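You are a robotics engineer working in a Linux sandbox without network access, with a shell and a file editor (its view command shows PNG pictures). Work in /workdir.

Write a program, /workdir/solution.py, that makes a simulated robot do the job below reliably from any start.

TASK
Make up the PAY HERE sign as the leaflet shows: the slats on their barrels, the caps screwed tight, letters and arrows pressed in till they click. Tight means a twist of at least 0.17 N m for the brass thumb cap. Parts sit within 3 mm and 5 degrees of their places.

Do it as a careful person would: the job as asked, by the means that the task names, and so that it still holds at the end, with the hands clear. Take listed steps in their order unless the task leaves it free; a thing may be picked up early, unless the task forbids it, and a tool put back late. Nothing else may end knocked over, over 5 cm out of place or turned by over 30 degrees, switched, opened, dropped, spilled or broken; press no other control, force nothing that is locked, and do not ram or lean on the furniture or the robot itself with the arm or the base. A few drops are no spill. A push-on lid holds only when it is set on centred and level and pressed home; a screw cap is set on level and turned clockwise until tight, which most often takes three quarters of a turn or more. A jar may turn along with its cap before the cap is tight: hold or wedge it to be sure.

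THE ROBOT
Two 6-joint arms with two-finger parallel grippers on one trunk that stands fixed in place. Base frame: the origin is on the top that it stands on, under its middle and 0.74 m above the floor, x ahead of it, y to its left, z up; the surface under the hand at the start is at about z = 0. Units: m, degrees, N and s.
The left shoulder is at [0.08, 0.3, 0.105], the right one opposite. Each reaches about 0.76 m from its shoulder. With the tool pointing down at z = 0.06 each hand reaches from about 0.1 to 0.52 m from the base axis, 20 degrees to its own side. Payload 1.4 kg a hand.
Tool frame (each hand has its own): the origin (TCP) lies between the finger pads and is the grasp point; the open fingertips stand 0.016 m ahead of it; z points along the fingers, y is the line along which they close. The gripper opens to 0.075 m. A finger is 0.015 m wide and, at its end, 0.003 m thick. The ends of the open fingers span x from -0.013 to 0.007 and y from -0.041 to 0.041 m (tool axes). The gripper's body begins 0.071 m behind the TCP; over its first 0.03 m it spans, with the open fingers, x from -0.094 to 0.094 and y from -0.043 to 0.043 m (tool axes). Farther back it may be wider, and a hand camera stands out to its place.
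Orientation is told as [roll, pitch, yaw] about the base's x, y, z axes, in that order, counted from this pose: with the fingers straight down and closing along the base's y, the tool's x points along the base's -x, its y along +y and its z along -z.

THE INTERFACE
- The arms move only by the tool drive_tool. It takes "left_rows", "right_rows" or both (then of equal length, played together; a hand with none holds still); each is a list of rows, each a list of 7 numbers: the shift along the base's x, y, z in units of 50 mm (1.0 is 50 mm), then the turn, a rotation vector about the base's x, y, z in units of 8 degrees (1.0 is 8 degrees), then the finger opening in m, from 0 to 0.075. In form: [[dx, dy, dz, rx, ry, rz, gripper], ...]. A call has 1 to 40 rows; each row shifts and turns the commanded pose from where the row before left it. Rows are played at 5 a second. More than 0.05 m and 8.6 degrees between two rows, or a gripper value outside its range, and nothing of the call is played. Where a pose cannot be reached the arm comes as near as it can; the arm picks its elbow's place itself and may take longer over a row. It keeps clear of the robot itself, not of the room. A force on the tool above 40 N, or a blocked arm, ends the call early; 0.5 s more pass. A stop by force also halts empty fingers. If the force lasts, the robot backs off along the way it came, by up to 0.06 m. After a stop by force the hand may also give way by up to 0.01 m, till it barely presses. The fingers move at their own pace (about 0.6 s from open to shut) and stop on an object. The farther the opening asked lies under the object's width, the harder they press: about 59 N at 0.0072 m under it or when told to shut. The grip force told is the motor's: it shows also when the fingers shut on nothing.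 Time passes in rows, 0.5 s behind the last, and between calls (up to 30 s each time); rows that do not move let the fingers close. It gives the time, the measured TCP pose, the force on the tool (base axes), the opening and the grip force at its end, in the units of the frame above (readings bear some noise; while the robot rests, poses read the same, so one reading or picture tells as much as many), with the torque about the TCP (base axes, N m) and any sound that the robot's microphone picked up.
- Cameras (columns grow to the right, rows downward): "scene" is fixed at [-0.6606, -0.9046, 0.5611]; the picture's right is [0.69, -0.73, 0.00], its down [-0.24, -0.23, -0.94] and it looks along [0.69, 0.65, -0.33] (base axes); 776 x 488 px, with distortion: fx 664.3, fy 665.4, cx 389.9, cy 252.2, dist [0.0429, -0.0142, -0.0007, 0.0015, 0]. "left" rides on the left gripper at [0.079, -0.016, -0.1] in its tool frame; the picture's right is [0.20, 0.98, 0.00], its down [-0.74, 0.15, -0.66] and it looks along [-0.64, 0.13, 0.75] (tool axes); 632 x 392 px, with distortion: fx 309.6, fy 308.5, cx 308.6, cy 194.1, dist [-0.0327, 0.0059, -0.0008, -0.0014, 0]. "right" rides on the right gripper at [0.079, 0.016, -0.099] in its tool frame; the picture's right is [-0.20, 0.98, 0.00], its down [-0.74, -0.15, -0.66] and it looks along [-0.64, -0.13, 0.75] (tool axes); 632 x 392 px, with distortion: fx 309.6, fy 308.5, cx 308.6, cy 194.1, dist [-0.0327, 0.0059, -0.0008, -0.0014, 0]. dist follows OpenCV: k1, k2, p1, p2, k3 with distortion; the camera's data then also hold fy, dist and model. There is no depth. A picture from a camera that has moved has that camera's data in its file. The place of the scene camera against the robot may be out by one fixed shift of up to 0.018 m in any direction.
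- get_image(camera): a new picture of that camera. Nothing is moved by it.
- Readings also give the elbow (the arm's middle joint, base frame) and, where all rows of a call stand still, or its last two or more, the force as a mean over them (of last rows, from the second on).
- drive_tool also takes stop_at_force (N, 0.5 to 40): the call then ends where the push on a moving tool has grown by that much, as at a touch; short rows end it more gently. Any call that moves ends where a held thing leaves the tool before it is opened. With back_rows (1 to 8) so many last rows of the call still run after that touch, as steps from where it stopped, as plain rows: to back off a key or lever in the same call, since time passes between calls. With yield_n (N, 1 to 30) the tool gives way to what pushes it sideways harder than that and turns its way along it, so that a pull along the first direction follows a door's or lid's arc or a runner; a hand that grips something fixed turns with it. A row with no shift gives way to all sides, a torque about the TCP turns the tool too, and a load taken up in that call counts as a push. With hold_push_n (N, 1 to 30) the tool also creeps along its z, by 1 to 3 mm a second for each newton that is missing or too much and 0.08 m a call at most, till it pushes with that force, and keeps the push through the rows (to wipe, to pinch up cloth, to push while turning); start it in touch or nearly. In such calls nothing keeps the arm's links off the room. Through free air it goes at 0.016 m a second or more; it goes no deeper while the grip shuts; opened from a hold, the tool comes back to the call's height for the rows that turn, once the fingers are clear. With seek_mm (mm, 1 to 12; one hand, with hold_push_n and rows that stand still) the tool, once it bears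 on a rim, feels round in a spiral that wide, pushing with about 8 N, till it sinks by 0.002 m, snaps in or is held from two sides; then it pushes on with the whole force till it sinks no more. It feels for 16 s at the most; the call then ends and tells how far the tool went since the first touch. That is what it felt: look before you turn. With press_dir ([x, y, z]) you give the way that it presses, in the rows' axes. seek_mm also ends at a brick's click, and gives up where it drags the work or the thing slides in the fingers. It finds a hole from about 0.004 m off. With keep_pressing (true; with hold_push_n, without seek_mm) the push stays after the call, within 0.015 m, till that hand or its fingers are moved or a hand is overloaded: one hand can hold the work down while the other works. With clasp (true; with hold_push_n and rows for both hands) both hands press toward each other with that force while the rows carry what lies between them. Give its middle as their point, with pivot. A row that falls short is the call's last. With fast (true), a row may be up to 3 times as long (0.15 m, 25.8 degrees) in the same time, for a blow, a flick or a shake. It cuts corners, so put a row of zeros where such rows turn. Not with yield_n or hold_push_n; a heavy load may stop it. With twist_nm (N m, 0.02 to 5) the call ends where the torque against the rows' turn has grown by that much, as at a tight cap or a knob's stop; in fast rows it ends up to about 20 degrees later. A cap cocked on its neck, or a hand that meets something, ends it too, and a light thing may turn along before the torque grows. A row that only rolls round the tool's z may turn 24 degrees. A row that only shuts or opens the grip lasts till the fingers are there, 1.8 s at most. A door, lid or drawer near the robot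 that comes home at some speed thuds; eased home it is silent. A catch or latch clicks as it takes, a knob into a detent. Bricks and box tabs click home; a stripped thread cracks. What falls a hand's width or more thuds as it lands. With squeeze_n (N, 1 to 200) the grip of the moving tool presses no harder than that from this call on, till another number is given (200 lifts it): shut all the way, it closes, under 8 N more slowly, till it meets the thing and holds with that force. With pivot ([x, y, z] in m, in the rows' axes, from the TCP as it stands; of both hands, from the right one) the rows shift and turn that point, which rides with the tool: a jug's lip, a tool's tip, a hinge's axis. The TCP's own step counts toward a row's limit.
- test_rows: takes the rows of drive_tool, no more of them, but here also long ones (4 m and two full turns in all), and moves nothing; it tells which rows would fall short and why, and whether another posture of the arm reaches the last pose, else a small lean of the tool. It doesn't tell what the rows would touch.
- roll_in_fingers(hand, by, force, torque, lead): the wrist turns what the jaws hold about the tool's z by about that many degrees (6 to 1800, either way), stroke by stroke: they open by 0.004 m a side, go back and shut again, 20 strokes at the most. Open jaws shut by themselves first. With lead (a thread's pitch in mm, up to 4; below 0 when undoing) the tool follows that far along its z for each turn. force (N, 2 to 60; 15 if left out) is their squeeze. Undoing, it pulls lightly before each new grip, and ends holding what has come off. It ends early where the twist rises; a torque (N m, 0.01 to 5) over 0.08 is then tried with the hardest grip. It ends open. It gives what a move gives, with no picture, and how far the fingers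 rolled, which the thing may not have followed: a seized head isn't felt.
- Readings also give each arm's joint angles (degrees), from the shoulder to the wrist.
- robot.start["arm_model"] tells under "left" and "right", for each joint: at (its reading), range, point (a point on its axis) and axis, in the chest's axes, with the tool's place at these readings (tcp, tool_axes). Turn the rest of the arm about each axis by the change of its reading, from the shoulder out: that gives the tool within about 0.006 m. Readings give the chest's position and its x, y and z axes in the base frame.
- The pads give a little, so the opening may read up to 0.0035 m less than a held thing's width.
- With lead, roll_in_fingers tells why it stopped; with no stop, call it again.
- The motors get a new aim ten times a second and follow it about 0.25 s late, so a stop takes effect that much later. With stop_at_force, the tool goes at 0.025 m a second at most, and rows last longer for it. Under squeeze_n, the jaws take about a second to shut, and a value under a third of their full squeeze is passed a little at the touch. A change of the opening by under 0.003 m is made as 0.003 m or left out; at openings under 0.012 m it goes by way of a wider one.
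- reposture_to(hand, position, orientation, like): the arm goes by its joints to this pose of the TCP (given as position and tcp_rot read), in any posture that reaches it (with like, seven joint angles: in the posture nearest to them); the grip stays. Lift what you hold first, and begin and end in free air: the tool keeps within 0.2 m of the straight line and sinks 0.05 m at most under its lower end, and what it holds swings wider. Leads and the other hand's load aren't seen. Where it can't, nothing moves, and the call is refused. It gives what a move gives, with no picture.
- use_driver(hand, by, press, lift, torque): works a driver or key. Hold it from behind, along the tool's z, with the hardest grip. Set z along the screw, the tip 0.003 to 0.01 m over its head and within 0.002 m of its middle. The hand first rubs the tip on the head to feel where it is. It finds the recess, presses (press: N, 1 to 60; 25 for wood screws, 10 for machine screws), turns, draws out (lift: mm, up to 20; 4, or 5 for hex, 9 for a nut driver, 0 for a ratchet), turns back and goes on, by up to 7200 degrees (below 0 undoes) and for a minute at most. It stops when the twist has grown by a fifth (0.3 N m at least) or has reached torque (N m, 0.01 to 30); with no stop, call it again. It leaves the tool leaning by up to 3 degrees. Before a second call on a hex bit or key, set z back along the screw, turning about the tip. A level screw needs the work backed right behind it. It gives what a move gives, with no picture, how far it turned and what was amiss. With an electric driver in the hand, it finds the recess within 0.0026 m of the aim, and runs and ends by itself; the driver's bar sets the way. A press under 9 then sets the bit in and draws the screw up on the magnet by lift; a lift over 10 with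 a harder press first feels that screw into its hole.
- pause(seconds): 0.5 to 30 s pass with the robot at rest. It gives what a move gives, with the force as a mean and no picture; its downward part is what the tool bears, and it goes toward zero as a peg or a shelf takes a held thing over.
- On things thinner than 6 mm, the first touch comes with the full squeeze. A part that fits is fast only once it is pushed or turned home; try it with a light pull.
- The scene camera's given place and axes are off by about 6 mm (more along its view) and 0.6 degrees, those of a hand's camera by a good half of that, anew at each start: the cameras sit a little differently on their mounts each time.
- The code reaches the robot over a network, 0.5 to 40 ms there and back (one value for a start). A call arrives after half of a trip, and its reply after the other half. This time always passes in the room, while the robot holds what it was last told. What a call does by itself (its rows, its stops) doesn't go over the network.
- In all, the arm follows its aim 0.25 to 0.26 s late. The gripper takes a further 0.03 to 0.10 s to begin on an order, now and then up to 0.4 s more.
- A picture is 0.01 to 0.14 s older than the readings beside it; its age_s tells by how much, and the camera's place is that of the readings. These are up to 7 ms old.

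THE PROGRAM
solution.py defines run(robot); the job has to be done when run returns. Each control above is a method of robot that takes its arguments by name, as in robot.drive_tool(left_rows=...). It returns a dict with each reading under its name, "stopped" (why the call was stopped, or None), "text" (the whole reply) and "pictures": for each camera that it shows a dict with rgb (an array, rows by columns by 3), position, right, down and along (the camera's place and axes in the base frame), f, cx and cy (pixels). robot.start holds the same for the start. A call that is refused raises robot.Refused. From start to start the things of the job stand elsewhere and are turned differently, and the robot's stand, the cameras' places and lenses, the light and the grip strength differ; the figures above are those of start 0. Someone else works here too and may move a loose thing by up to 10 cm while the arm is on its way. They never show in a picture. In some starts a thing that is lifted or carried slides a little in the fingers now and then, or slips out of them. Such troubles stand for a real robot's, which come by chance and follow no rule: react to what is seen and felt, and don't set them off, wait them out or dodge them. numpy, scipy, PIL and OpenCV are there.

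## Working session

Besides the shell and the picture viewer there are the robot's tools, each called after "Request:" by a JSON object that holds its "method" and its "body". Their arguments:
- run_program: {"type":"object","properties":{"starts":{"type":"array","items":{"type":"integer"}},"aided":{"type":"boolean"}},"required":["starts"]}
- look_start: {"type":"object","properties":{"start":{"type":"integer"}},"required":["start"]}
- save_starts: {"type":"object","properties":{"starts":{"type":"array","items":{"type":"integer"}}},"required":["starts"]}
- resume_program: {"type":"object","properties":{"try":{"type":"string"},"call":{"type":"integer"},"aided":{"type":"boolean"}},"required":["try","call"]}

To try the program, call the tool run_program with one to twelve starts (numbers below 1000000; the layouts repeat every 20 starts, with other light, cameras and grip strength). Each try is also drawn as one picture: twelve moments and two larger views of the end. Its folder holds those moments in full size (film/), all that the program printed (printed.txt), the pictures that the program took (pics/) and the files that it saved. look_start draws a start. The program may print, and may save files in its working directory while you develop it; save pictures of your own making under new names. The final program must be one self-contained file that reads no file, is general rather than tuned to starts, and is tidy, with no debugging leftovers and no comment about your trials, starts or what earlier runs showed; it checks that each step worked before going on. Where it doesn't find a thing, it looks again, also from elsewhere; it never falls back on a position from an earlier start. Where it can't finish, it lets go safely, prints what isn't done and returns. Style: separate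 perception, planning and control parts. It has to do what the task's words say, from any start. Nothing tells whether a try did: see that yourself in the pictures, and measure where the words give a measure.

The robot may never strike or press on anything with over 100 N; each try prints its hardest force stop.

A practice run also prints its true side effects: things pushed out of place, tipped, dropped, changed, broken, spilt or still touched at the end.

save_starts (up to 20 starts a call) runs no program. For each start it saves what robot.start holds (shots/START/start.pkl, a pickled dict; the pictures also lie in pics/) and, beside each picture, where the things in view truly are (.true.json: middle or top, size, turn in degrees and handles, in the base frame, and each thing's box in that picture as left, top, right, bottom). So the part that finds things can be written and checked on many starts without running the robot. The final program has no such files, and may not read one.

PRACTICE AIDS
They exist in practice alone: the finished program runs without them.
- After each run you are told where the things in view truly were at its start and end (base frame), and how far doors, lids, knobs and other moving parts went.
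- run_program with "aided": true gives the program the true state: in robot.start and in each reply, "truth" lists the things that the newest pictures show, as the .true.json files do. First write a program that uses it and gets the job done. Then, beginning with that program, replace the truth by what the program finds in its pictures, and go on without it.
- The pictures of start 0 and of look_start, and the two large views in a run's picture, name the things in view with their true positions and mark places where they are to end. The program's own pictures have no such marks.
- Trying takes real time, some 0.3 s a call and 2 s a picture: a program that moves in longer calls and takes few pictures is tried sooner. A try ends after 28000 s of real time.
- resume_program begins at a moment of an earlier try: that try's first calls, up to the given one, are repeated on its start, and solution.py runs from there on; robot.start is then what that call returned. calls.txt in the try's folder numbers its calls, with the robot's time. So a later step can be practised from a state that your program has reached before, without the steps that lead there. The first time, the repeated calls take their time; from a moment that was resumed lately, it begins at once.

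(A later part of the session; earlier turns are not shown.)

```bash
cd /workdir; cat src/50_finding.py
```

```text
# =====================================================================
# Perception: finding things without knowing where they are
# =====================================================================

def disc(diameter):
    size = int(diameter) // 2 * 2 + 1
    return cv2.getStructuringElement(cv2.MORPH_ELLIPSE, (size, size))


@dataclass
class Grid:
    """A level raster; rows run along x and columns along y."""
    corner: np.ndarray
    shape: tuple
    pace: float

    def points(self, z):
        cells = np.moveaxis(np.indices(self.shape), 0, -1) * self.pace + self.corner
        return np.dstack([cells, np.full(self.shape, z)])

    def cells(self, points):
        return np.round((np.asarray(points)[..., :2] - self.corner) / self.pace).astype(int)

    def value(self, image, points):
        cells = np.clip(self.cells(points), 0, np.array(self.shape) - 1)
        return image[cells[..., 0], cells[..., 1]]

    def hull(self, points, margin=0.0):
        """The mask of the cells under the points' hull."""
        mask = np.zeros(self.shape, np.uint8)
        outline = cv2.convexHull(self.cells(points)[:, ::-1].astype(np.int32))
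        cv2.fillConvexPoly(mask, outline, 1)
        cv2.polylines(mask, [outline], True, 1, int(2 * margin / self.pace) + 1)
        return mask > 0


BENCH = Grid(np.array([-0.15, -0.9]), (240, 450), 0.004)
FINE = Grid(BENCH.corner, (480, 900), 0.002)


def steep(view, points):
    """Which points the camera looks down on, from not too far."""
    sight = view.camera[:3, 3] - points
    return (sight[..., 2] > 0.5 * norm(sight)) & (norm(sight) < 0.55)


def from_above(view, image, grid, z, cover):
    """The image laid out on the grid at the height z, and where it is known."""
    points = grid.points(z)
    inside = apply(inv(view.camera), points)
    return view.sample(image, view.project(inside)), view.shows(cover, inside) & steep(view, points)


def table_colour(views):
    """The commonest pale colour ahead of the robot."""
    ahead = Grid(np.array([0.1, -0.5]), (40, 100), 0.01)
    colours = np.vstack([colour[known] for colour, known in (
        from_above(view, view.rgb, ahead, 0, view.cover(grow=6)) for view in views)]).astype(np.float32) + 1
    pale = colours[colours.max(axis=1) < 1.45 * colours.min(axis=1)]
    return np.median(pale[pale[:, 1] > 0.7 * np.percentile(pale[:, 1], 75)], axis=0)


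def dark_spots(view, cover, z):
    """Where on a top at the height z there are small black discs."""
    red = view.colours(0.7)[..., 0]
    around = cv2.morphologyEx(red, cv2.MORPH_OPEN, disc(3))
    around = cv2.morphologyEx(around, cv2.MORPH_CLOSE, disc(np.clip(4.5 / (view.camera[2, 3] - z), 11, 41)))
    dark = ((red < 0.62 * around) & (around > 0.35)).astype(np.uint8)
    _, _, stats, centres = cv2.connectedComponentsWithStats(dark)
    width, height, area = stats[1:, 2:].T
    good = (area >= 4) & (area > 0.5 * width * height) & (width < 2.5 * height) & (height < 2.5 * width)
    if not good.any():
        return np.zeros((0, 2))
    points = view.ground(centres[1:][good], z)
    return points[steep(view, points) & view.shows(cover, apply(inv(view.camera), points)), :2]


def slat_guesses(slat, spots, count=3):
    """Poses that lay the slat's holes on the most spots, each as x, y, yaw and scale."""
    holes = np.vstack([peg_holes(slat), [(-STUD_X, 0), (STUD_X, 0)]]) @ (1, 1j)
    spots = spots[:90] @ (1, 1j)
    a, b = np.triu_indices(len(holes), 1)
    i, j = np.nonzero(np.abs(np.abs(spots[:, None] - spots) - 0.11) < 0.06)
    factor = (spots[j] - spots[i])[:, None] / (holes[b] - holes[a])
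    pair, model = np.nonzero(np.abs(np.abs(factor) - 1) < 0.08)
    factor = factor[pair, model]
    origin = spots[i[pair]] - factor * holes[a[model]]
    if not len(origin):
        return []
    laid = origin[:, None] + factor[:, None] * holes
    miss, nearest = cKDTree(np.c_[spots.real, spots.imag]).query(np.dstack([laid.real, laid.imag]),
                                                                 distance_upper_bound=0.003)
    merit = np.clip(1 - (miss / 0.004) ** 2, 0, 1).sum(axis=1)
    guesses = []
    while len(guesses) < count and merit.max() > 4.2:
        best = np.argmax(merit)
        met = np.isfinite(miss[best])
        turned, middle = np.polyfit(holes[met], spots[nearest[best, met]], 1)
        guesses.append((middle.real, middle.imag, np.angle(turned), abs(turned)))
        merit[(np.abs(origin - middle) < 0.01) & (np.abs(factor - turned) < 0.2)] = merit[best] = 0
    return guesses


def find_slat(view, slat, heights):
    """The slat's fit in this picture, found by the pattern of its holes at about one of these heights."""
    eye, cover = view.camera[:3, 3], view.cover()
    for z in heights:
        for x, y, yaw, scale in slat_guesses(slat, dark_spots(view, cover, z)):
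            T = flat(*(eye + (np.array([x, y, z]) - eye) / scale), yaw)
            fit = fit_edges(view, functools.partial(model_edges, slat), inv(view.camera) @ T, spread(5, 10, 4, 3), cover,
                            (4, 3, 2, 1.5, 1.5))
            if fit and fit.found > 0.7 and fit.shown > 0.3:
                return fit
    return None


def plate_guess(views):
    """The rough pose of the biggest green patch; its far side is the top, unless the marks show on the near one."""
    votes = np.zeros(BENCH.shape)
    for view in views:
        colour, known = from_above(view, view.colours(1.5), BENCH, PLATE_SIZE[2], view.cover())
        green = (colour[..., 1] > 1.25 * colour[..., 0]) & (colour[..., 1] > 0.2)
        votes += known * np.where(green, 1, -0.6)
    patch = cv2.morphologyEx((votes > 0).astype(np.uint8), cv2.MORPH_OPEN, np.ones((2, 2), np.uint8))
    count, labels, stats, _ = cv2.connectedComponentsWithStats(cv2.morphologyEx(patch, cv2.MORPH_CLOSE, disc(5)))
    if count < 2:
        return None
    points = BENCH.points(0)[labels == 1 + np.argmax(stats[1:, cv2.CC_STAT_AREA])][:, :2]
    middle, size, angle = cv2.minAreaRect(points.astype(np.float32))
    if abs(max(size) - PLATE_SIZE[0]) > 0.04 or abs(min(size) - PLATE_SIZE[1]) > 0.04:
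        return None
    yaw = (angle * DEG + (np.pi / 2 if size[0] < size[1] else 0)) % np.pi
    near, far = (flat(*middle, PLATE_SIZE[2], yaw - turned) for turned in (0, np.pi))
    marks = [sum(best_match(view, lambda eye: PLATE_MARKS, inv(view.camera) @ jiggled(T, 0.008, 0.001), view.cover())[1] ** 3
                 for view in views) for T in (near, far)]
    return near if marks[0] > 1.5 * marks[1] else far


def slid_match(view, edges, T, cover, reach=0.115, pace=0.0012):
    """Slides a flat model about from the pose T; the best score of its edges in the picture, and the pose with it."""
    span, half = int(reach / pace), np.abs(edges.points[:, :2]).max(axis=0) + reach + 2 * pace
    grid = Grid(-half, tuple((2 * half / pace).astype(int) + 1), pace)
    score, levels = np.zeros((2 * span + 1, 2 * span + 1), np.float32), np.round(edges.points[:, 2] / 0.004)
    for layer in (edges[levels == level] for level in np.unique(levels)):
        points = apply(T, grid.points(layer.points[:, 2].mean()))
        inside = apply(inv(view.camera), points)
        known = view.shows(cover, inside) & steep(view, points)
        slopes = np.gradient(view.sample(view.colours(0.8), view.project(inside)), axis=(0, 1))
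        for (i, j), outward, mix in zip(grid.cells(layer.points), np.float32(layer.outward), np.float32(layer.mix)):
            window = np.s_[i - span:i + span + 1, j - span:j + span + 1]
            if known[window].any():
                slope = slopes[0][window] * outward[0] + slopes[1][window] * outward[1]
                change = slope @ mix if mix.any() else 0.3 * np.abs(slope) @ np.ones(3, np.float32)
                score += known[window] * (np.clip(np.tanh(25 * change), -0.3, 1) - 0.25)
    return float(score.max()), T @ flat(*(np.array(np.unravel_index(np.argmax(score), score.shape)) - span) * pace, 0)


def leaflet_pose(grey):
    """Where the leaflet stands, told by its foot: a long dark line between the table and the paler paper."""
    along = np.linspace(-0.5, 0.5, 40) * (LEAFLET_WIDTH - 0.02)
    ends = [(x, side * (LEAFLET_WIDTH / 2 + inward), -np.sign(inward) / 12) for x in (0.012, 0.02, 0.028)
            for side in (-1, 1) for inward in (-0.02, -0.012, 0.016, 0.024)]
    pattern = np.array([(x, y, weight / 40) for y in along for x, weight in ((-0.016, 0.6), (-0.004, -2), (0.012, 1.4))] + ends)
    middles = Grid(np.array([0.35, -0.4]), (90, 200), BENCH.pace).points(0)[..., :2].reshape(-1, 2)
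    best = (0.15, None)
    for yaw in np.arange(-12, 12.1, 1) * DEG:
        score = BENCH.value(grey, middles[:, None] + pattern[:, :2] @ rz(yaw)[:2, :2].T) @ pattern[:, 2]
        if score.max() > best[0]:
            best = (score.max(), flat(*middles[np.argmax(score)], 0, yaw))
    return best[1]


def leaflet_edges(eye):
    """The leaflet's two sides: of its flat foot if seen from outside, else of its leaning sheet."""
    sides = []
    for side in (-1, 1):
        corner = np.array([0, side * LEAFLET_WIDTH / 2, 0])
        way = (1, 0, 0) if (eye - corner)[1] * side > 0 else (np.sin(LEAFLET_LEAN), 0, np.cos(LEAFLET_LEAN))
        sides.append(line_edges(corner, corner + 0.1 * np.array(way), (0, side, 0), 0.004, LIGHT_FALLS))
    return Edges.join(sides)


def centred_leaflet(views, T):
    """The leaflet's pose, shifted along its foot till its sides meet the pictures'."""
    shifts = np.arange(-0.02, 0.0201, 0.001)
    scores = np.zeros(len(shifts))
    for view in views:
        cover = view.cover()
        for k, shift in enumerate(shifts):
            X = inv(view.camera) @ T @ flat(0, shift, 0)
            edges = leaflet_edges(inv(X)[:3, 3])
            seen = view.shows(cover, apply(X, edges.points))
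            scores[k] += np.sum(seen * np.tanh(view.change(*view.trace(edges, X), edges.mix) / 5))
    return T @ flat(0, shifts[np.argmax(np.convolve(scores, np.ones(3), "same"))], 0)


def fixed_heights(views, flat_things):
    """The height map of what stands on the bench and is no part: boxes, leaflet, letter holder and the robot's feet."""
    total, seen, brown = np.zeros(BENCH.shape), np.zeros(BENCH.shape), np.ones(BENCH.shape, bool)
    for view in views:
        colour, known = from_above(view, view.colours(1.0), BENCH, 0, view.cover(grow=6))
        total, seen = total + known * colour[..., 1], seen + known
        brown &= ~known | (colour[..., 0] > 1.3 * colour[..., 2])
    taken = np.any([BENCH.hull(points, 0.016) for points in flat_things], axis=0)
    brown = cv2.morphologyEx((brown & (seen > 0) & ~taken).astype(np.uint8), cv2.MORPH_CLOSE, disc(3))
    count, labels = cv2.connectedComponents(cv2.morphologyEx(brown, cv2.MORPH_OPEN, np.ones((2, 2), np.uint8)))
    spots = np.vstack([dark_spots(view, view.cover(), PEGBOARD_HEIGHT) for view in views])
    holes = np.bincount(BENCH.value(labels, spots), minlength=count)
    cells = BENCH.points(0)
    heights = np.zeros(BENCH.shape)
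    for label in range(1, count):
        patch = cells[labels == label][:, :2].astype(np.float32)
        area = len(patch) * BENCH.pace ** 2
        if holes[label] > 12 and 0.02 < area < 0.05:
            heights[BENCH.hull(cv2.boxPoints(cv2.minAreaRect(patch)))] = PEGBOARD_HEIGHT
        elif area > 0.003:
            heights[BENCH.hull(patch) if area < 0.07 else labels == label] = BOX_HEIGHT
    grey = np.where((seen > 0) & ~taken & (heights == 0), total / np.maximum(seen, 1), 1.0)
    leaflet = leaflet_pose(np.clip(grey, 0.55, 1.4))
    cells = FINE.points(0)
    heights = BENCH.value(heights, cells).astype(np.float32)
    if leaflet is not None:
        behind, aside, _ = np.moveaxis(apply(inv(centred_leaflet(views, leaflet)), cells), -1, 0)
        under = (behind > -0.004) & (np.abs(aside) < LEAFLET_WIDTH / 2 + 0.001)
        heights[under] = np.minimum(0.02 + behind[under] / np.tan(LEAFLET_LEAN), 0.35)
    for hand in HANDS:
        offset = cells - BASE[hand]
        heights[(np.abs(offset[..., 0]) < 0.04) & (np.abs(offset[..., 1]) < 0.105)] = 0.004
        heights[norm(offset[..., :2]) < 0.045] = 0.16
    heights[norm(cells[..., :2]) < 0.056] = 0.04
    heights[(cells[..., 0] < 0) & (np.abs(cells[..., 1]) < 0.03)] = 0.06
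    return heights


def part_tint(colour, kind):
    """How much each pixel has the colour of this kind of part."""
    red, green, blue = np.moveaxis(colour, -1, 0) + 0.03
    if kind in BRASS:
        return (np.minimum(red, green) - blue) / (green + blue)
    return (red - green) / (red + green) if kind == "arrow" else blue / 2


def part_seeds(view, mask):
    """Points where the picture has a small white, red or brass patch within the mask, each with the kinds it may be."""
    colour = view.colours(1.0)
    per_metre = view.focal[0] / max(view.camera[2, 3] - 0.02, 0.1)
    white = tuple(kind for kind in LETTERS if kind != "arrow")
    seeds = []
    for kinds, width, least, contrast in ((white, 0.022, 0.8, 0.085), (("arrow",), 0.045, 0.6, 0.1), (BRASS, 0.042, 0.6, 0.11)):
        tint = part_tint(colour, kinds[0])
        size = int(width * per_metre)
        patches = cv2.morphologyEx(tint, cv2.MORPH_TOPHAT, np.ones((size, size), np.uint8)) > contrast
        patches &= mask & (tint > {white: 0.5, ("arrow",): 0.19, BRASS: 0.17}[kinds])
        patches = cv2.morphologyEx(patches.astype(np.uint8), cv2.MORPH_OPEN, disc(0.0035 * per_metre))
        _, _, stats, centres = cv2.connectedComponentsWithStats(patches)
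        centres = centres[1:][stats[1:, cv2.CC_STAT_AREA] > least * 1e-4 * per_metre ** 2]
        points = view.ground(centres, 0.016) if len(centres) else []
        seeds += [(point, kinds) for point in points if steep(view, point)]
    return seeds


STENCIL, STENCIL_YAWS = Grid(np.full(2, -0.030), (41, 41), 0.0015), np.arange(0, 360, 7.5) * DEG


@functools.lru_cache(maxsize=None)
def stencils(kind):
    """For each yaw, +1 inside the letter and -1 in a band around it."""
    fine = Grid(STENCIL.corner - 0.0005, (123, 123), 0.0005)
    result = []
    for yaw in STENCIL_YAWS:
        shape = np.zeros(fine.shape, np.uint8)
        cv2.fillPoly(shape, [fine.cells(ring @ rz(yaw)[:2, :2].T)[:, ::-1].astype(np.int32) for ring in OUTLINES[kind]], 1)
        signed = 2.0 * shape - cv2.dilate(shape, disc(17))
        result.append(cv2.resize(signed, STENCIL.shape, interpolation=cv2.INTER_AREA).ravel())
    return np.array(result, np.float32)


def letter_guesses(view, point, kinds, z, count=3):
    """The kinds, places and yaws whose stencils agree best with the picture round this point."""
    patch = Grid(point[:2] + STENCIL.corner - 10 * STENCIL.pace, (61, 61), STENCIL.pace)
    tint = view.sample(part_tint(view.colours(0.8), kinds[0]), view.pixels(patch.points(z)))
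    windows = np.lib.stride_tricks.sliding_window_view(tint, STENCIL.shape).reshape(21 * 21, -1).T
    guesses = []
    for kind in kinds:
        signed = stencils(kind)
        weight = np.abs(signed) / np.abs(signed).sum(axis=1, keepdims=True)
        centred = np.sign(signed) - np.sum(weight * np.sign(signed), axis=1, keepdims=True)
        variance = (weight @ windows ** 2 - (weight @ windows) ** 2 + 1e-4) * np.sum(weight * centred ** 2, axis=1)[:, None]
        agreement = (weight * centred) @ windows / np.sqrt(variance)
        for _ in range(2):
            turned, window = np.unravel_index(np.argmax(agreement), agreement.shape)
            middle = point[:2] + (np.array(divmod(window, 21)) - 10) * STENCIL.pace
            guesses.append((float(agreement.max()), kind, *middle, STENCIL_YAWS[turned]))
            agreement[np.abs(wrap(STENCIL_YAWS - STENCIL_YAWS[turned])) < 40 * DEG] = -1
    guesses.sort(reverse=True)
    return [guess[1:] for guess in guesses[:count] if guess[0] > max(0.5, guesses[0][0] - 0.12)]


def measure(view, kind, guess, cover, shift=0.003, turned=6 * DEG, give=1):
    """The pose and fit of a part that lies near the pose guess; give widens what is allowed in height and tilt."""
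    on_slat = kind in BRASS and guess[2, 3] > PLATE_SIZE[2] + SLAT_TOP   # brass mirrors the wood
    edges_from = functools.partial(outline_edges if on_slat else model_edges, kind)
    expected = inv(view.camera) @ guess
    pace = max(1.3 * norm(expected[:3, 3]) / view.focal[0], shift / 10)
    yaws = (0,) if kind in BRASS else np.linspace(-turned, turned, 2 * int(turned / (3 * DEG)) + 1)
    start, _ = best_match(view, edges_from, inv(view.camera) @ jiggled(guess, shift, pace, yaws), cover)
    fit = fit_edges(view, edges_from, start, spread(5, 0.6 * give, max(3 * (kind in LEAN), 0.7 * np.sqrt(give)), 8), cover, (3, 2, 1.5))
    return (view.camera @ fit.X, fit) if fit else (guess, None)


def shows_brass(view, T, cover):
    """Whether the picture has brass round the point T rather than steel; None if it does not tell."""
    points = apply(T, at_height(np.vstack([(0, 0), circle(0.0015, 6), circle(0.003, 10)]), 0))
    inside = apply(inv(view.camera), points)
    if not np.all(view.shows(cover, inside) & steep(view, points) & (norm(inside) < 0.35)):
        return None
    tints = np.sort(part_tint(view.sample(view.colours(0.6), view.project(inside)), "cap"))
    log('    stud tint', tints[:3] * 100, norm(inside[0]))  #D
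    return True if tints[1] > 0.21 else False if tints[1] < 0.05 else None


def quality(fit):
    if fit is None:
        return 0.0
    return fit.found * min(1.0, 0.1 + fit.shown) - 0.3 * max(0.0, fit.scatter - 0.2) - min(0.1, 0.002 * fit.strain)


PAD_MIDDLE = pose(None, (0, 0, 0.011))


def in_fingers(view, kind, last, anchor, firm=True):
    """How a held part sits in the tool's axes, and whether it has slid from the pose anchor; None if it is not seen."""
    edges_from, cover, camera = functools.partial(outline_edges, kind), view.cover(grow=2), inv(view.mount)

    def fit_from(start, prior, sigma):
        lever = adjoint(inv(prior) @ PAD_MIDDLE) * np.r_[sigma[:3] * MM, sigma[3:] * DEG]
        return fit_edges(view, edges_from, camera @ start, lever @ lever.T, cover, (6, 4, 3, 2, 1.5), camera @ prior)

    def merit(fit):
        return fit.found - 0.003 * fit.strain if fit and fit.found > 0.5 else -1

    loose = np.array([3, 0.4, 3, 0.6, 6, 0.8] if firm else [3, 1.5, 3, 6, 6, 6])
    steady = fit_from(last, anchor, np.array([1, 0.4, 0.6, 0.6, 1.5 if kind in SLATS + tuple(LEAN) else 0.7, 0.8]) if firm else loose)
    slid = None
    if merit(steady) < 0.88:
        swings = np.linspace(-1, 1, 13) * (9 if kind in SLATS else 24) * DEG
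        slides = np.array([pose(ry(swing), (x * MM, 0, z * MM)) for x in range(-9, 10) for swing in swings for z in range(-6, 7, 2)])
        start = inv(camera) @ best_match(view, edges_from, camera @ PAD_MIDDLE @ slides @ inv(PAD_MIDDLE) @ last, cover)[0]
        slid = fit_from(start, blend(start, last, 0.3), loose)
    log('    in_fingers', kind, *[f and (round(f.found, 2), round(f.strain)) for f in (steady, slid)], slid and mm(difference(PAD_MIDDLE, view.mount @ slid.X @ inv(last) @ PAD_MIDDLE)))  #D
    if merit(slid) > max(merit(steady) + 0.15, 0.6):
        return view.mount @ slid.X, True
    return (view.mount @ steady.X, False) if merit(steady) > 0.3 else None
```

```bash
cd /workdir; cat src/55_world.py
```

```text
# =====================================================================
# Perception: the state of the bench
# =====================================================================

@dataclass(eq=False)
class Slot:
    """A part's place in the finished sign, given in the axes of the plate or of a slat."""
    kind: str
    carrier: str
    offset: np.ndarray
    done: bool = False


@dataclass(eq=False)
class Part:
    kind: str
    pose: np.ndarray
    quality: float = 1.0

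    @property
    def body(self):
        return apply(self.pose, corners(self.kind))


def sign_steps():
    """The places of the sign, step by step in the leaflet's order."""
    return [[Slot("barrel", "plate", flat(*stud, BARREL_HEIGHT)) for stud in STUDS],
            [Slot(slat, "plate", flat(0, ROW_Y[slat], SLAT_TOP)) for slat in SLATS],
            [Slot("cap", "plate", flat(*stud, SLAT_TOP + CAP_HEIGHT)) for stud in STUDS],
            *([Slot(kind, slat, flat(letter_x(slat, i), 0, LETTER_BODY)) for i, kind in enumerate(ROWS[slat])]
              for slat in SLATS)]


SPOTS = Grid(np.array([-0.09, -0.81]), (28, 55), 0.03).points(0.01).reshape(-1, 3)
SPOTS = SPOTS[np.min([norm(SPOTS - base) for base in BASE.values()], axis=0) < 0.64]


def clearness(view, camera, cover):
    """How well each spot of the bench would show, from 0 to 1, if this view's camera had that pose."""
    inside = apply(inv(camera), SPOTS)
    free = (view.sample(cover, view.project(inside), cv2.INTER_NEAREST, HIDDEN) < HIDDEN) & (inside[:, 2] > 0.02)
    return free * (camera[2, 3] > 0.55 * norm(inside)) * np.clip((0.55 - norm(inside)) / 0.2, 0, 1)


class World:
    def __init__(self):
        self.estimator = Estimator()
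        self.steps = sign_steps()
        self.slots = sum(self.steps, [])
        self.loose = []                     # small parts that lie about
        self.astray = set(LANDMARKS)        # landmarks that are in the fingers or have to be looked for
        self.seen = set()                   # landmarks that the last picture showed
        self.doubt = np.ones(len(SPOTS))    # for each spot, how likely it hides something
        self.fixed = np.zeros(FINE.shape, np.float32)
        self.white, self.last_view = {}, {}

    # ----- what is where

    def place_of(self, slot):
        return self.estimator.poses[slot.carrier] @ slot.offset

    def landmarks(self):
        """The landmarks whose places are known; the plate counts even while it has to be looked at again."""
        return [name for name in self.estimator.poses if name == "plate" or name not in self.astray]

    def sign(self):
        """The landmarks that are one piece with the plate."""
        return ["plate"] + [slot.kind for slot in self.slots if slot.done and slot.kind in SLATS]

    def studs(self):
        return [apply(self.estimator.poses["plate"],
                      np.vstack([at_height(circle(STUD_RADIUS, 8, stud), z) for z in (0, STUD_LENGTH)]))
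                for stud in STUDS if "plate" in self.estimator.poses]

    def fitted(self):
        """The small parts that are fast in their slots."""
        return [Part(slot.kind, self.place_of(slot)) for slot in self.slots if slot.done and slot.kind not in SLATS]

    def bodies(self, without=None):
        """Clouds of points round everything that belongs to the job."""
        things = [Part(name, self.estimator.poses[name]) for name in self.landmarks() if not without or name != without.kind]
        return [part.body for part in things + self.loose + self.fitted() if part is not without] + self.studs()

    def heights(self, without=None):
        heights = self.fixed.copy()
        for body in self.bodies(without):
            area = FINE.hull(body)
            heights[area] = np.maximum(heights[area], body[:, 2].max())
        return heights

    def stock(self):
        """The parts that are known to lie about."""
        return self.loose + [Part(name, self.estimator.poses[name]) for name in self.landmarks() if name not in self.sign()]

    def missing(self):
        """The kinds of which too few have been found."""
        wanted = Counter(slot.kind for slot in self.slots if not slot.done)
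        return set(wanted - Counter(part.kind for part in self.stock())) | (self.astray & {"plate"})

    def floor(self, x, y, without=None):
        """The height of the top at this place, and whether it has holes for pegs."""
        floor = float(FINE.value(self.fixed, (x, y)))
        floor = floor if floor < PEGBOARD_HEIGHT + 0.001 else 0.0
        holed = floor > PEGBOARD_HEIGHT - 0.001
        for name in set(self.landmarks()) - {without}:
            T = self.estimator.poses[name]
            if np.all(np.abs(apply(inv(T), (x, y, 0))[:2]) < footprint(name).max(axis=0)) and T[2, 3] > floor:
                floor, holed = T[2, 3], name in SLATS
        return floor, holed

    def rests(self, kind, x, y, yaw):
        """The poses in which a part may lie at this place."""
        floor, holed = self.floor(x, y, kind)
        poses = [resting(kind, x, y, yaw, floor)]
        if kind in LEAN:
            poses.append(flat(x, y, floor + HEIGHT[kind], yaw))
        if holed and kind in LETTERS:
            poses.append(flat(x, y, floor + LETTER_BODY, yaw))
        return [moved(T, (x - T[0, 3], y - T[1, 3], 0)) for T in poses]

    def heights_in(self, slot, T):
        """How high a part with the pose T stands over its seat, at each of its holes or pegs."""
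        points = [(-STUD_X, 0), (STUD_X, 0)] if slot.kind in SLATS else PEGS.get(slot.kind, [(0, 0)])
        return apply(inv(self.place_of(slot)) @ T, at_height(points, 0))[:, 2]

    def sits_in(self, slot, T):
        """Whether a part with the pose T has gone onto the studs or into the holes of this slot."""
        T_in_slot = inv(self.place_of(slot)) @ T
        order = {"H": 2, "barrel": 360, "cap": 360}.get(slot.kind, 1)
        return (norm(T_in_slot[:2, 3]) < 0.0035 and abs(wrap(yaw_of(T_in_slot) * order)) < order * 5 * DEG
                and np.all(np.abs(self.heights_in(slot, T)) < LEAD_IN[slot.kind] - 0.0015))

    def slot_under(self, part):
        """The open slot that this part has gone into, if any."""
        return next((slot for slot in self.slots if slot.kind == part.kind and not slot.done
                     and slot.carrier in self.sign() and self.sits_in(slot, part.pose)), None)

    # ----- changes

    def remove(self, part):
        if part.kind in LANDMARKS:
            self.astray.add(part.kind)
        elif part in self.loose:
            self.loose.remove(part)

    def add(self, part):
        if part.kind in SLATS:
            self.estimator.put(part.kind, part.pose, spread(2, 2, 0.6, 1))
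            self.astray.discard(part.kind)
        else:
            self.loose.append(part)

    def fill(self, slot, part):
        slot.done = True
        if part in self.loose:
            self.loose.remove(part)

    def mislay(self, part, where):
        """Notes that a thing has to be looked for, most likely near this point."""
        self.remove(part)
        self.doubt += 0.1 + 6 * np.exp(-0.5 * (norm(SPOTS[:, :2] - where[:2]) / 0.08) ** 2)

    # ----- plate and slats

    def set_out(self, views):
        """Learns the arms' errors and the whole bench from the first pictures."""
        estimator = self.estimator
        for hand in HANDS:
            self.white[hand] = table_colour([view for view in views if view.hand == hand])
        for view in views:
            view.white, self.last_view[view.hand] = self.white[view.hand], view
            estimator.admit(view)
            self.check_mount(view)
            for slat in SLATS:
                self.find_slat(view, slat, on_table=True)
        self.find_plate(views)
        for view in views:
            estimator.admit(view)
            self.follow(view, set(self.landmarks()) & {"plate"}, ())
        self.fixed = fixed_heights(views, [Part(name, estimator.poses[name]).body for name in self.landmarks()])
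        for view in views:
            self.spot_parts(view)

    def check_mount(self, view):
        X, covariance = self.estimator.expect(view, None)
        fit = fit_edges(view, functools.partial(finger_edges, opening=view.opening), X, covariance,
                        np.full(view.rgb.shape[:2], -1, np.float32), (10, 6, 3, 2, 1.5))
        if fit and fit.found > 0.88:
            self.estimator.observe(view, None, fit.weakened(3))

    def find_slat(self, view, slat, on_table=False):
        fit = find_slat(view, slat, SLAT_SIZE[2] + np.arange(1 if on_table else 3) * 0.025)
        if fit is None:
            return False
        if slat in self.astray or self.estimator.surprise(view, slat, fit) > 80:
            T = view.camera @ fit.X
            if on_table or T[2, 3] < SLAT_SIZE[2] + 0.004 and tilt_of(T) < 2 * DEG:
                self.estimator.put(slat, flat(*T[:2, 3], SLAT_SIZE[2], yaw_of(T)), spread(50, 0.1, 0.03, 10))
            else:
                self.estimator.put(slat, T, spread(50, 20, 10, 10))
            self.astray.discard(slat)
        self.estimator.observe(view, slat, fit)
        return True

    def find_plate(self, views):
        """Finds the bare plate by its colour."""
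        guess = plate_guess(views) if self.sign() == ["plate"] else None
        if guess is not None:
            self.estimator.put("plate", guess, spread(5, 0.1, 0.03, 1.5))
            self.astray.discard("plate")

    def edges_of(self, name, eye):
        """The edges of a landmark, with those of the letters on it."""
        letters = [model_edges(slot.kind, apply(inv(slot.offset), eye)).placed(slot.offset)[::3]
                   for slot in self.slots if slot.done and slot.carrier == name and slot.kind in LETTERS]
        return Edges.join([model_edges(name, eye)] + letters)

    def fit_landmark(self, view, name, held):
        """A landmark's fit near where it is expected; None if too little of it would show."""
        cover = view.cover(self.bodies(without=Part(name, None)) + list(held), grow=4)
        edges_from = functools.partial(self.edges_of, name)
        X, covariance = self.estimator.expect(view, name)
        sure = np.sqrt(np.trace(covariance[:3, :3])) < 0.003
        fit = fit_edges(view, edges_from, X, covariance, cover, (4, 3, 2, 1.5) if sure else (8, 6, 4, 3, 2, 1.5))
        if fit and fit.soundness < 0.75 and name in SLATS:
            wide = fit_edges(view, edges_from, X, covariance + np.diag(spread(3, 1, 0.3, 0.8) ** 2), cover,
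                             (10, 7, 4, 3, 2, 1.5))
            fit = wide if wide and wide.soundness > 0.8 and wide.crosswise.sum() > 14 else fit
        if fit and name == "plate":
            fit = fit.weakened(1.7)
        fit and log('  track', name, round(fit.found, 2), len(fit.met), 'x', int(fit.crosswise.sum()), len(fit.crosswise), 'sur', round(self.estimator.surprise(view, name, fit)))  #D
        fit and log_fit(view, name, fit.X)  #D
        return fit if fit and len(fit.met) >= 25 else None

    def follow(self, view, names, held):
        """Learns from the landmarks where they and the hand are. Tells whether the sign is where it was expected,
        or None if the picture leaves that open.

        The plate's dark, parallel edges are easily mistaken for one another, so only a slat may bring a surprise."""
        estimator, sign = self.estimator, self.sign()
        pinned = missed = 0
        for name in sorted(names, key=lambda name: (name == "plate", name)):
            fit = self.fit_landmark(view, name, held)
            if fit is None:
                continue
            if name in SLATS and fit.soundness > 0.75 and fit.crosswise.sum() > 14:
                for _ in range(6):
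                    if estimator.surprise(view, name, fit) > 30:
                        estimator.loosen(sign if name in sign else [name], spread(1.2, 0.1, 0.05, 0.3))
                        estimator.unsettle(view.hand, spread(0.8, 0.8, 0.25, 0.25))
            if fit.soundness > 0.6 and estimator.surprise(view, name, fit) < 45:
                estimator.observe(view, name, fit)
                self.seen.add(name)
                pinned += fit.crosswise.sum() * (name in sign)
            elif fit.soundness < 0.48:
                missed += len(fit.met) * (name in sign)
        return True if pinned >= 12 and pinned > missed / 4 else False if missed >= 45 else None

    def find_sign(self, view, held):
        """Looks for the sign round where it was, and moves it to where the picture shows it beyond doubt."""
        estimator, sign = self.estimator, self.sign()
        poses, covariance = dict(estimator.poses), estimator.P.copy()
        edges = Edges.join([self.edges_of(name, np.array([0, 0, 1.0])).placed(inv(poses["plate"]) @ poses[name]) for name in sign])
        for yaws in ((0,), (-4.5, -3, -1.5, 1.5, 3, 4.5)):
            score, T = max((slid_match(view, edges, poses["plate"] @ pose(rz(yaw * DEG)), view.cover(held)) for yaw in yaws),
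                           key=lambda match: match[0])
            log('  slid', round(score), mm(inv(poses["plate"]) @ T))  #D
            if score < 15:
                break
            estimator.poses.update({name: T @ inv(poses["plate"]) @ poses[name] for name in sign})
            estimator.loosen(sign, spread(3, 0, 0, 1))
            fits = [fit for name in sign[1:] or sign if (fit := self.fit_landmark(view, name, held))]
            if (fits and min(fit.soundness for fit in fits) > 0.7 and sum(fit.crosswise.sum() for fit in fits) > 16
                    and sum(fit.met.sum() - fit.crosswise.sum() for fit in fits) > 16):
                self.follow(view, sign, held)
                return True
            estimator.poses, estimator.P = dict(poses), covariance.copy()
        return False

    def track(self, view, held):
        """Follows the landmarks, and looks for the sign if it is not where it was."""
        self.seen = set()
        shows = self.follow(view, self.landmarks(), held)
        if "plate" not in self.estimator.poses or shows is None and "plate" not in self.astray:
            return
        if shows or self.find_sign(view, held):
            self.astray.discard("plate")
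        elif "plate" not in self.astray:
            self.mislay(Part("plate", None), self.estimator.poses["plate"][:3, 3])

    def take_in(self, view, held=()):
        """Takes up a new picture; held are clouds of points in the tool's axes."""
        view.white, self.last_view[view.hand] = self.white[view.hand], view
        self.estimator.admit(view)
        self.track(view, [apply(view.tool, points) for points in held])

    # ----- small parts

    def capped(self, view, slot):
        """Whether there is a cap on this slot's stud; None if the picture does not tell."""
        if not self.seen & set(self.sign()):
            return None
        return shows_brass(view, raised(self.place_of(slot), LEAD_IN["cap"] - CAP_HEIGHT), view.cover(grow=5))

    def find_again(self, view, part):
        """Measures a part anew; if it is gone, notes what else the picture shows."""
        if part.kind in SLATS:
            found = part.kind in self.seen or self.find_slat(view, part.kind)
            T = self.estimator.poses[part.kind]
        elif part.kind == "cap" and (slot := self.slot_under(part)):
            found = self.capped(view, slot) is not False
            T = raised(self.place_of(slot), self.heights_in(slot, part.pose)[0])
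        else:
            cover = view.cover(self.bodies(without=part))
            T, fit = measure(view, part.kind, part.pose, cover, 0.005)
            if not fit or fit.found < 0.75:
                wider = measure(view, part.kind, part.pose, cover, 0.018, give=5)
                log('    wider', fit and round(fit.found, 2), wider[1] and round(wider[1].found, 2))  #D
                T, fit = wider if wider[1] and wider[1].found > 0.8 and wider[1].shown > 0.5 else (T, fit)
            found = fit is not None and fit.found > 0.6
            log('    measured', part.kind, fit and (round(fit.found, 2), round(fit.shown, 2), round(fit.strain)), mm(difference(part.pose, T)))  #D
            fit and log_fit(view, part.kind, fit.X)  #D
        if not found:
            self.mislay(part, part.pose[:3, 3])
            self.spot_parts(view)
            return False
        stayed = gap(T, part.pose) < 0.022
        part.pose = T @ pose(rz(yaw_of(part.pose) - yaw_of(T))) if part.kind in BRASS else T
        return stayed

    def guesses(self, view, point, kinds):
        """The kinds and poses of the parts that may show as the patch at this point."""
        pixel = view.pixels(point)
        if kinds == BRASS:
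            for kind in kinds:
                x, y, _ = view.ground(pixel, self.floor(*point[:2])[0] + 0.6 * HEIGHT[kind])[0]
                yield kind, self.rests(kind, x, y, 0.0)[0]
            return
        z = self.rests("E", *point[:2], 0)[-1][2, 3]
        for kind, x, y, yaw in letter_guesses(view, view.ground(pixel, z)[0], kinds, z):
            for T in self.rests(kind, x, y, yaw):
                yield kind, pose(T[:3, :3], view.ground(view.pixels(np.array([x, y, z])), T[2, 3])[0])

    def identify(self, view, point, kinds, cover):
        """The part that explains the patch at this point best, be it low on the bench or up on a slat of the sign."""
        high = view.ground(view.pixels(point), PLATE_SIZE[2] + SLAT_TOP + 0.012)[0]
        points = [point] + [high] * bool(self.floor(*high[:2])[0] > SLAT_TOP)
        best = Part(None, None, 0.0)
        for kind, guess in itertools.chain(*(self.guesses(view, point, kinds) for point in points)):
            T, fit = measure(view, kind, guess, cover, 0.006 if kind in BRASS else 0.003)
            if quality(fit) > best.quality:
                best = Part(kind, T, quality(fit))
        return best

    def spot_caps(self, view):
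        """Adds the caps that have come to sit on the studs of the sign, and returns all that do."""
        slots = [slot for slot in self.slots if slot.kind == "cap" and not slot.done and set(SLATS) < set(self.sign())]
        for slot in slots:
            if slot not in map(self.slot_under, self.loose) and self.capped(view, slot):
                self.add(Part("cap", raised(self.place_of(slot), THREAD_LENGTH)))
        return [part for part in self.loose if slots and self.slot_under(part) in slots]

    def spot_parts(self, view):
        """Adds the loose parts that this picture shows."""
        self.doubt *= 1 - 0.85 * clearness(view, view.camera, view.cover(grow=15))
        cover, placed = view.cover(self.studs()), self.fitted() + self.spot_caps(view)
        for point, kinds in part_seeds(view, view.cover([part.body for part in placed]) < 0):
            known = [part for part in self.loose if norm(part.pose[:2, 3] - point[:2]) < 0.022 and part.kind in kinds]
            if FINE.value(self.fixed, point) > 0.03 or any(part.quality > 0.96 for part in known):
                continue
            part = self.identify(view, point, kinds, cover)
            if part.quality < 0.66 or any(norm((other.pose - part.pose)[:3, 3]) < 0.02 for other in placed):
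                continue
            rivals = [other for other in self.loose if gap(other.pose, part.pose) < 0.018 and other not in placed]
            if all(part.quality > other.quality for other in rivals):
                self.loose = [other for other in self.loose if other not in rivals] + [part]
```

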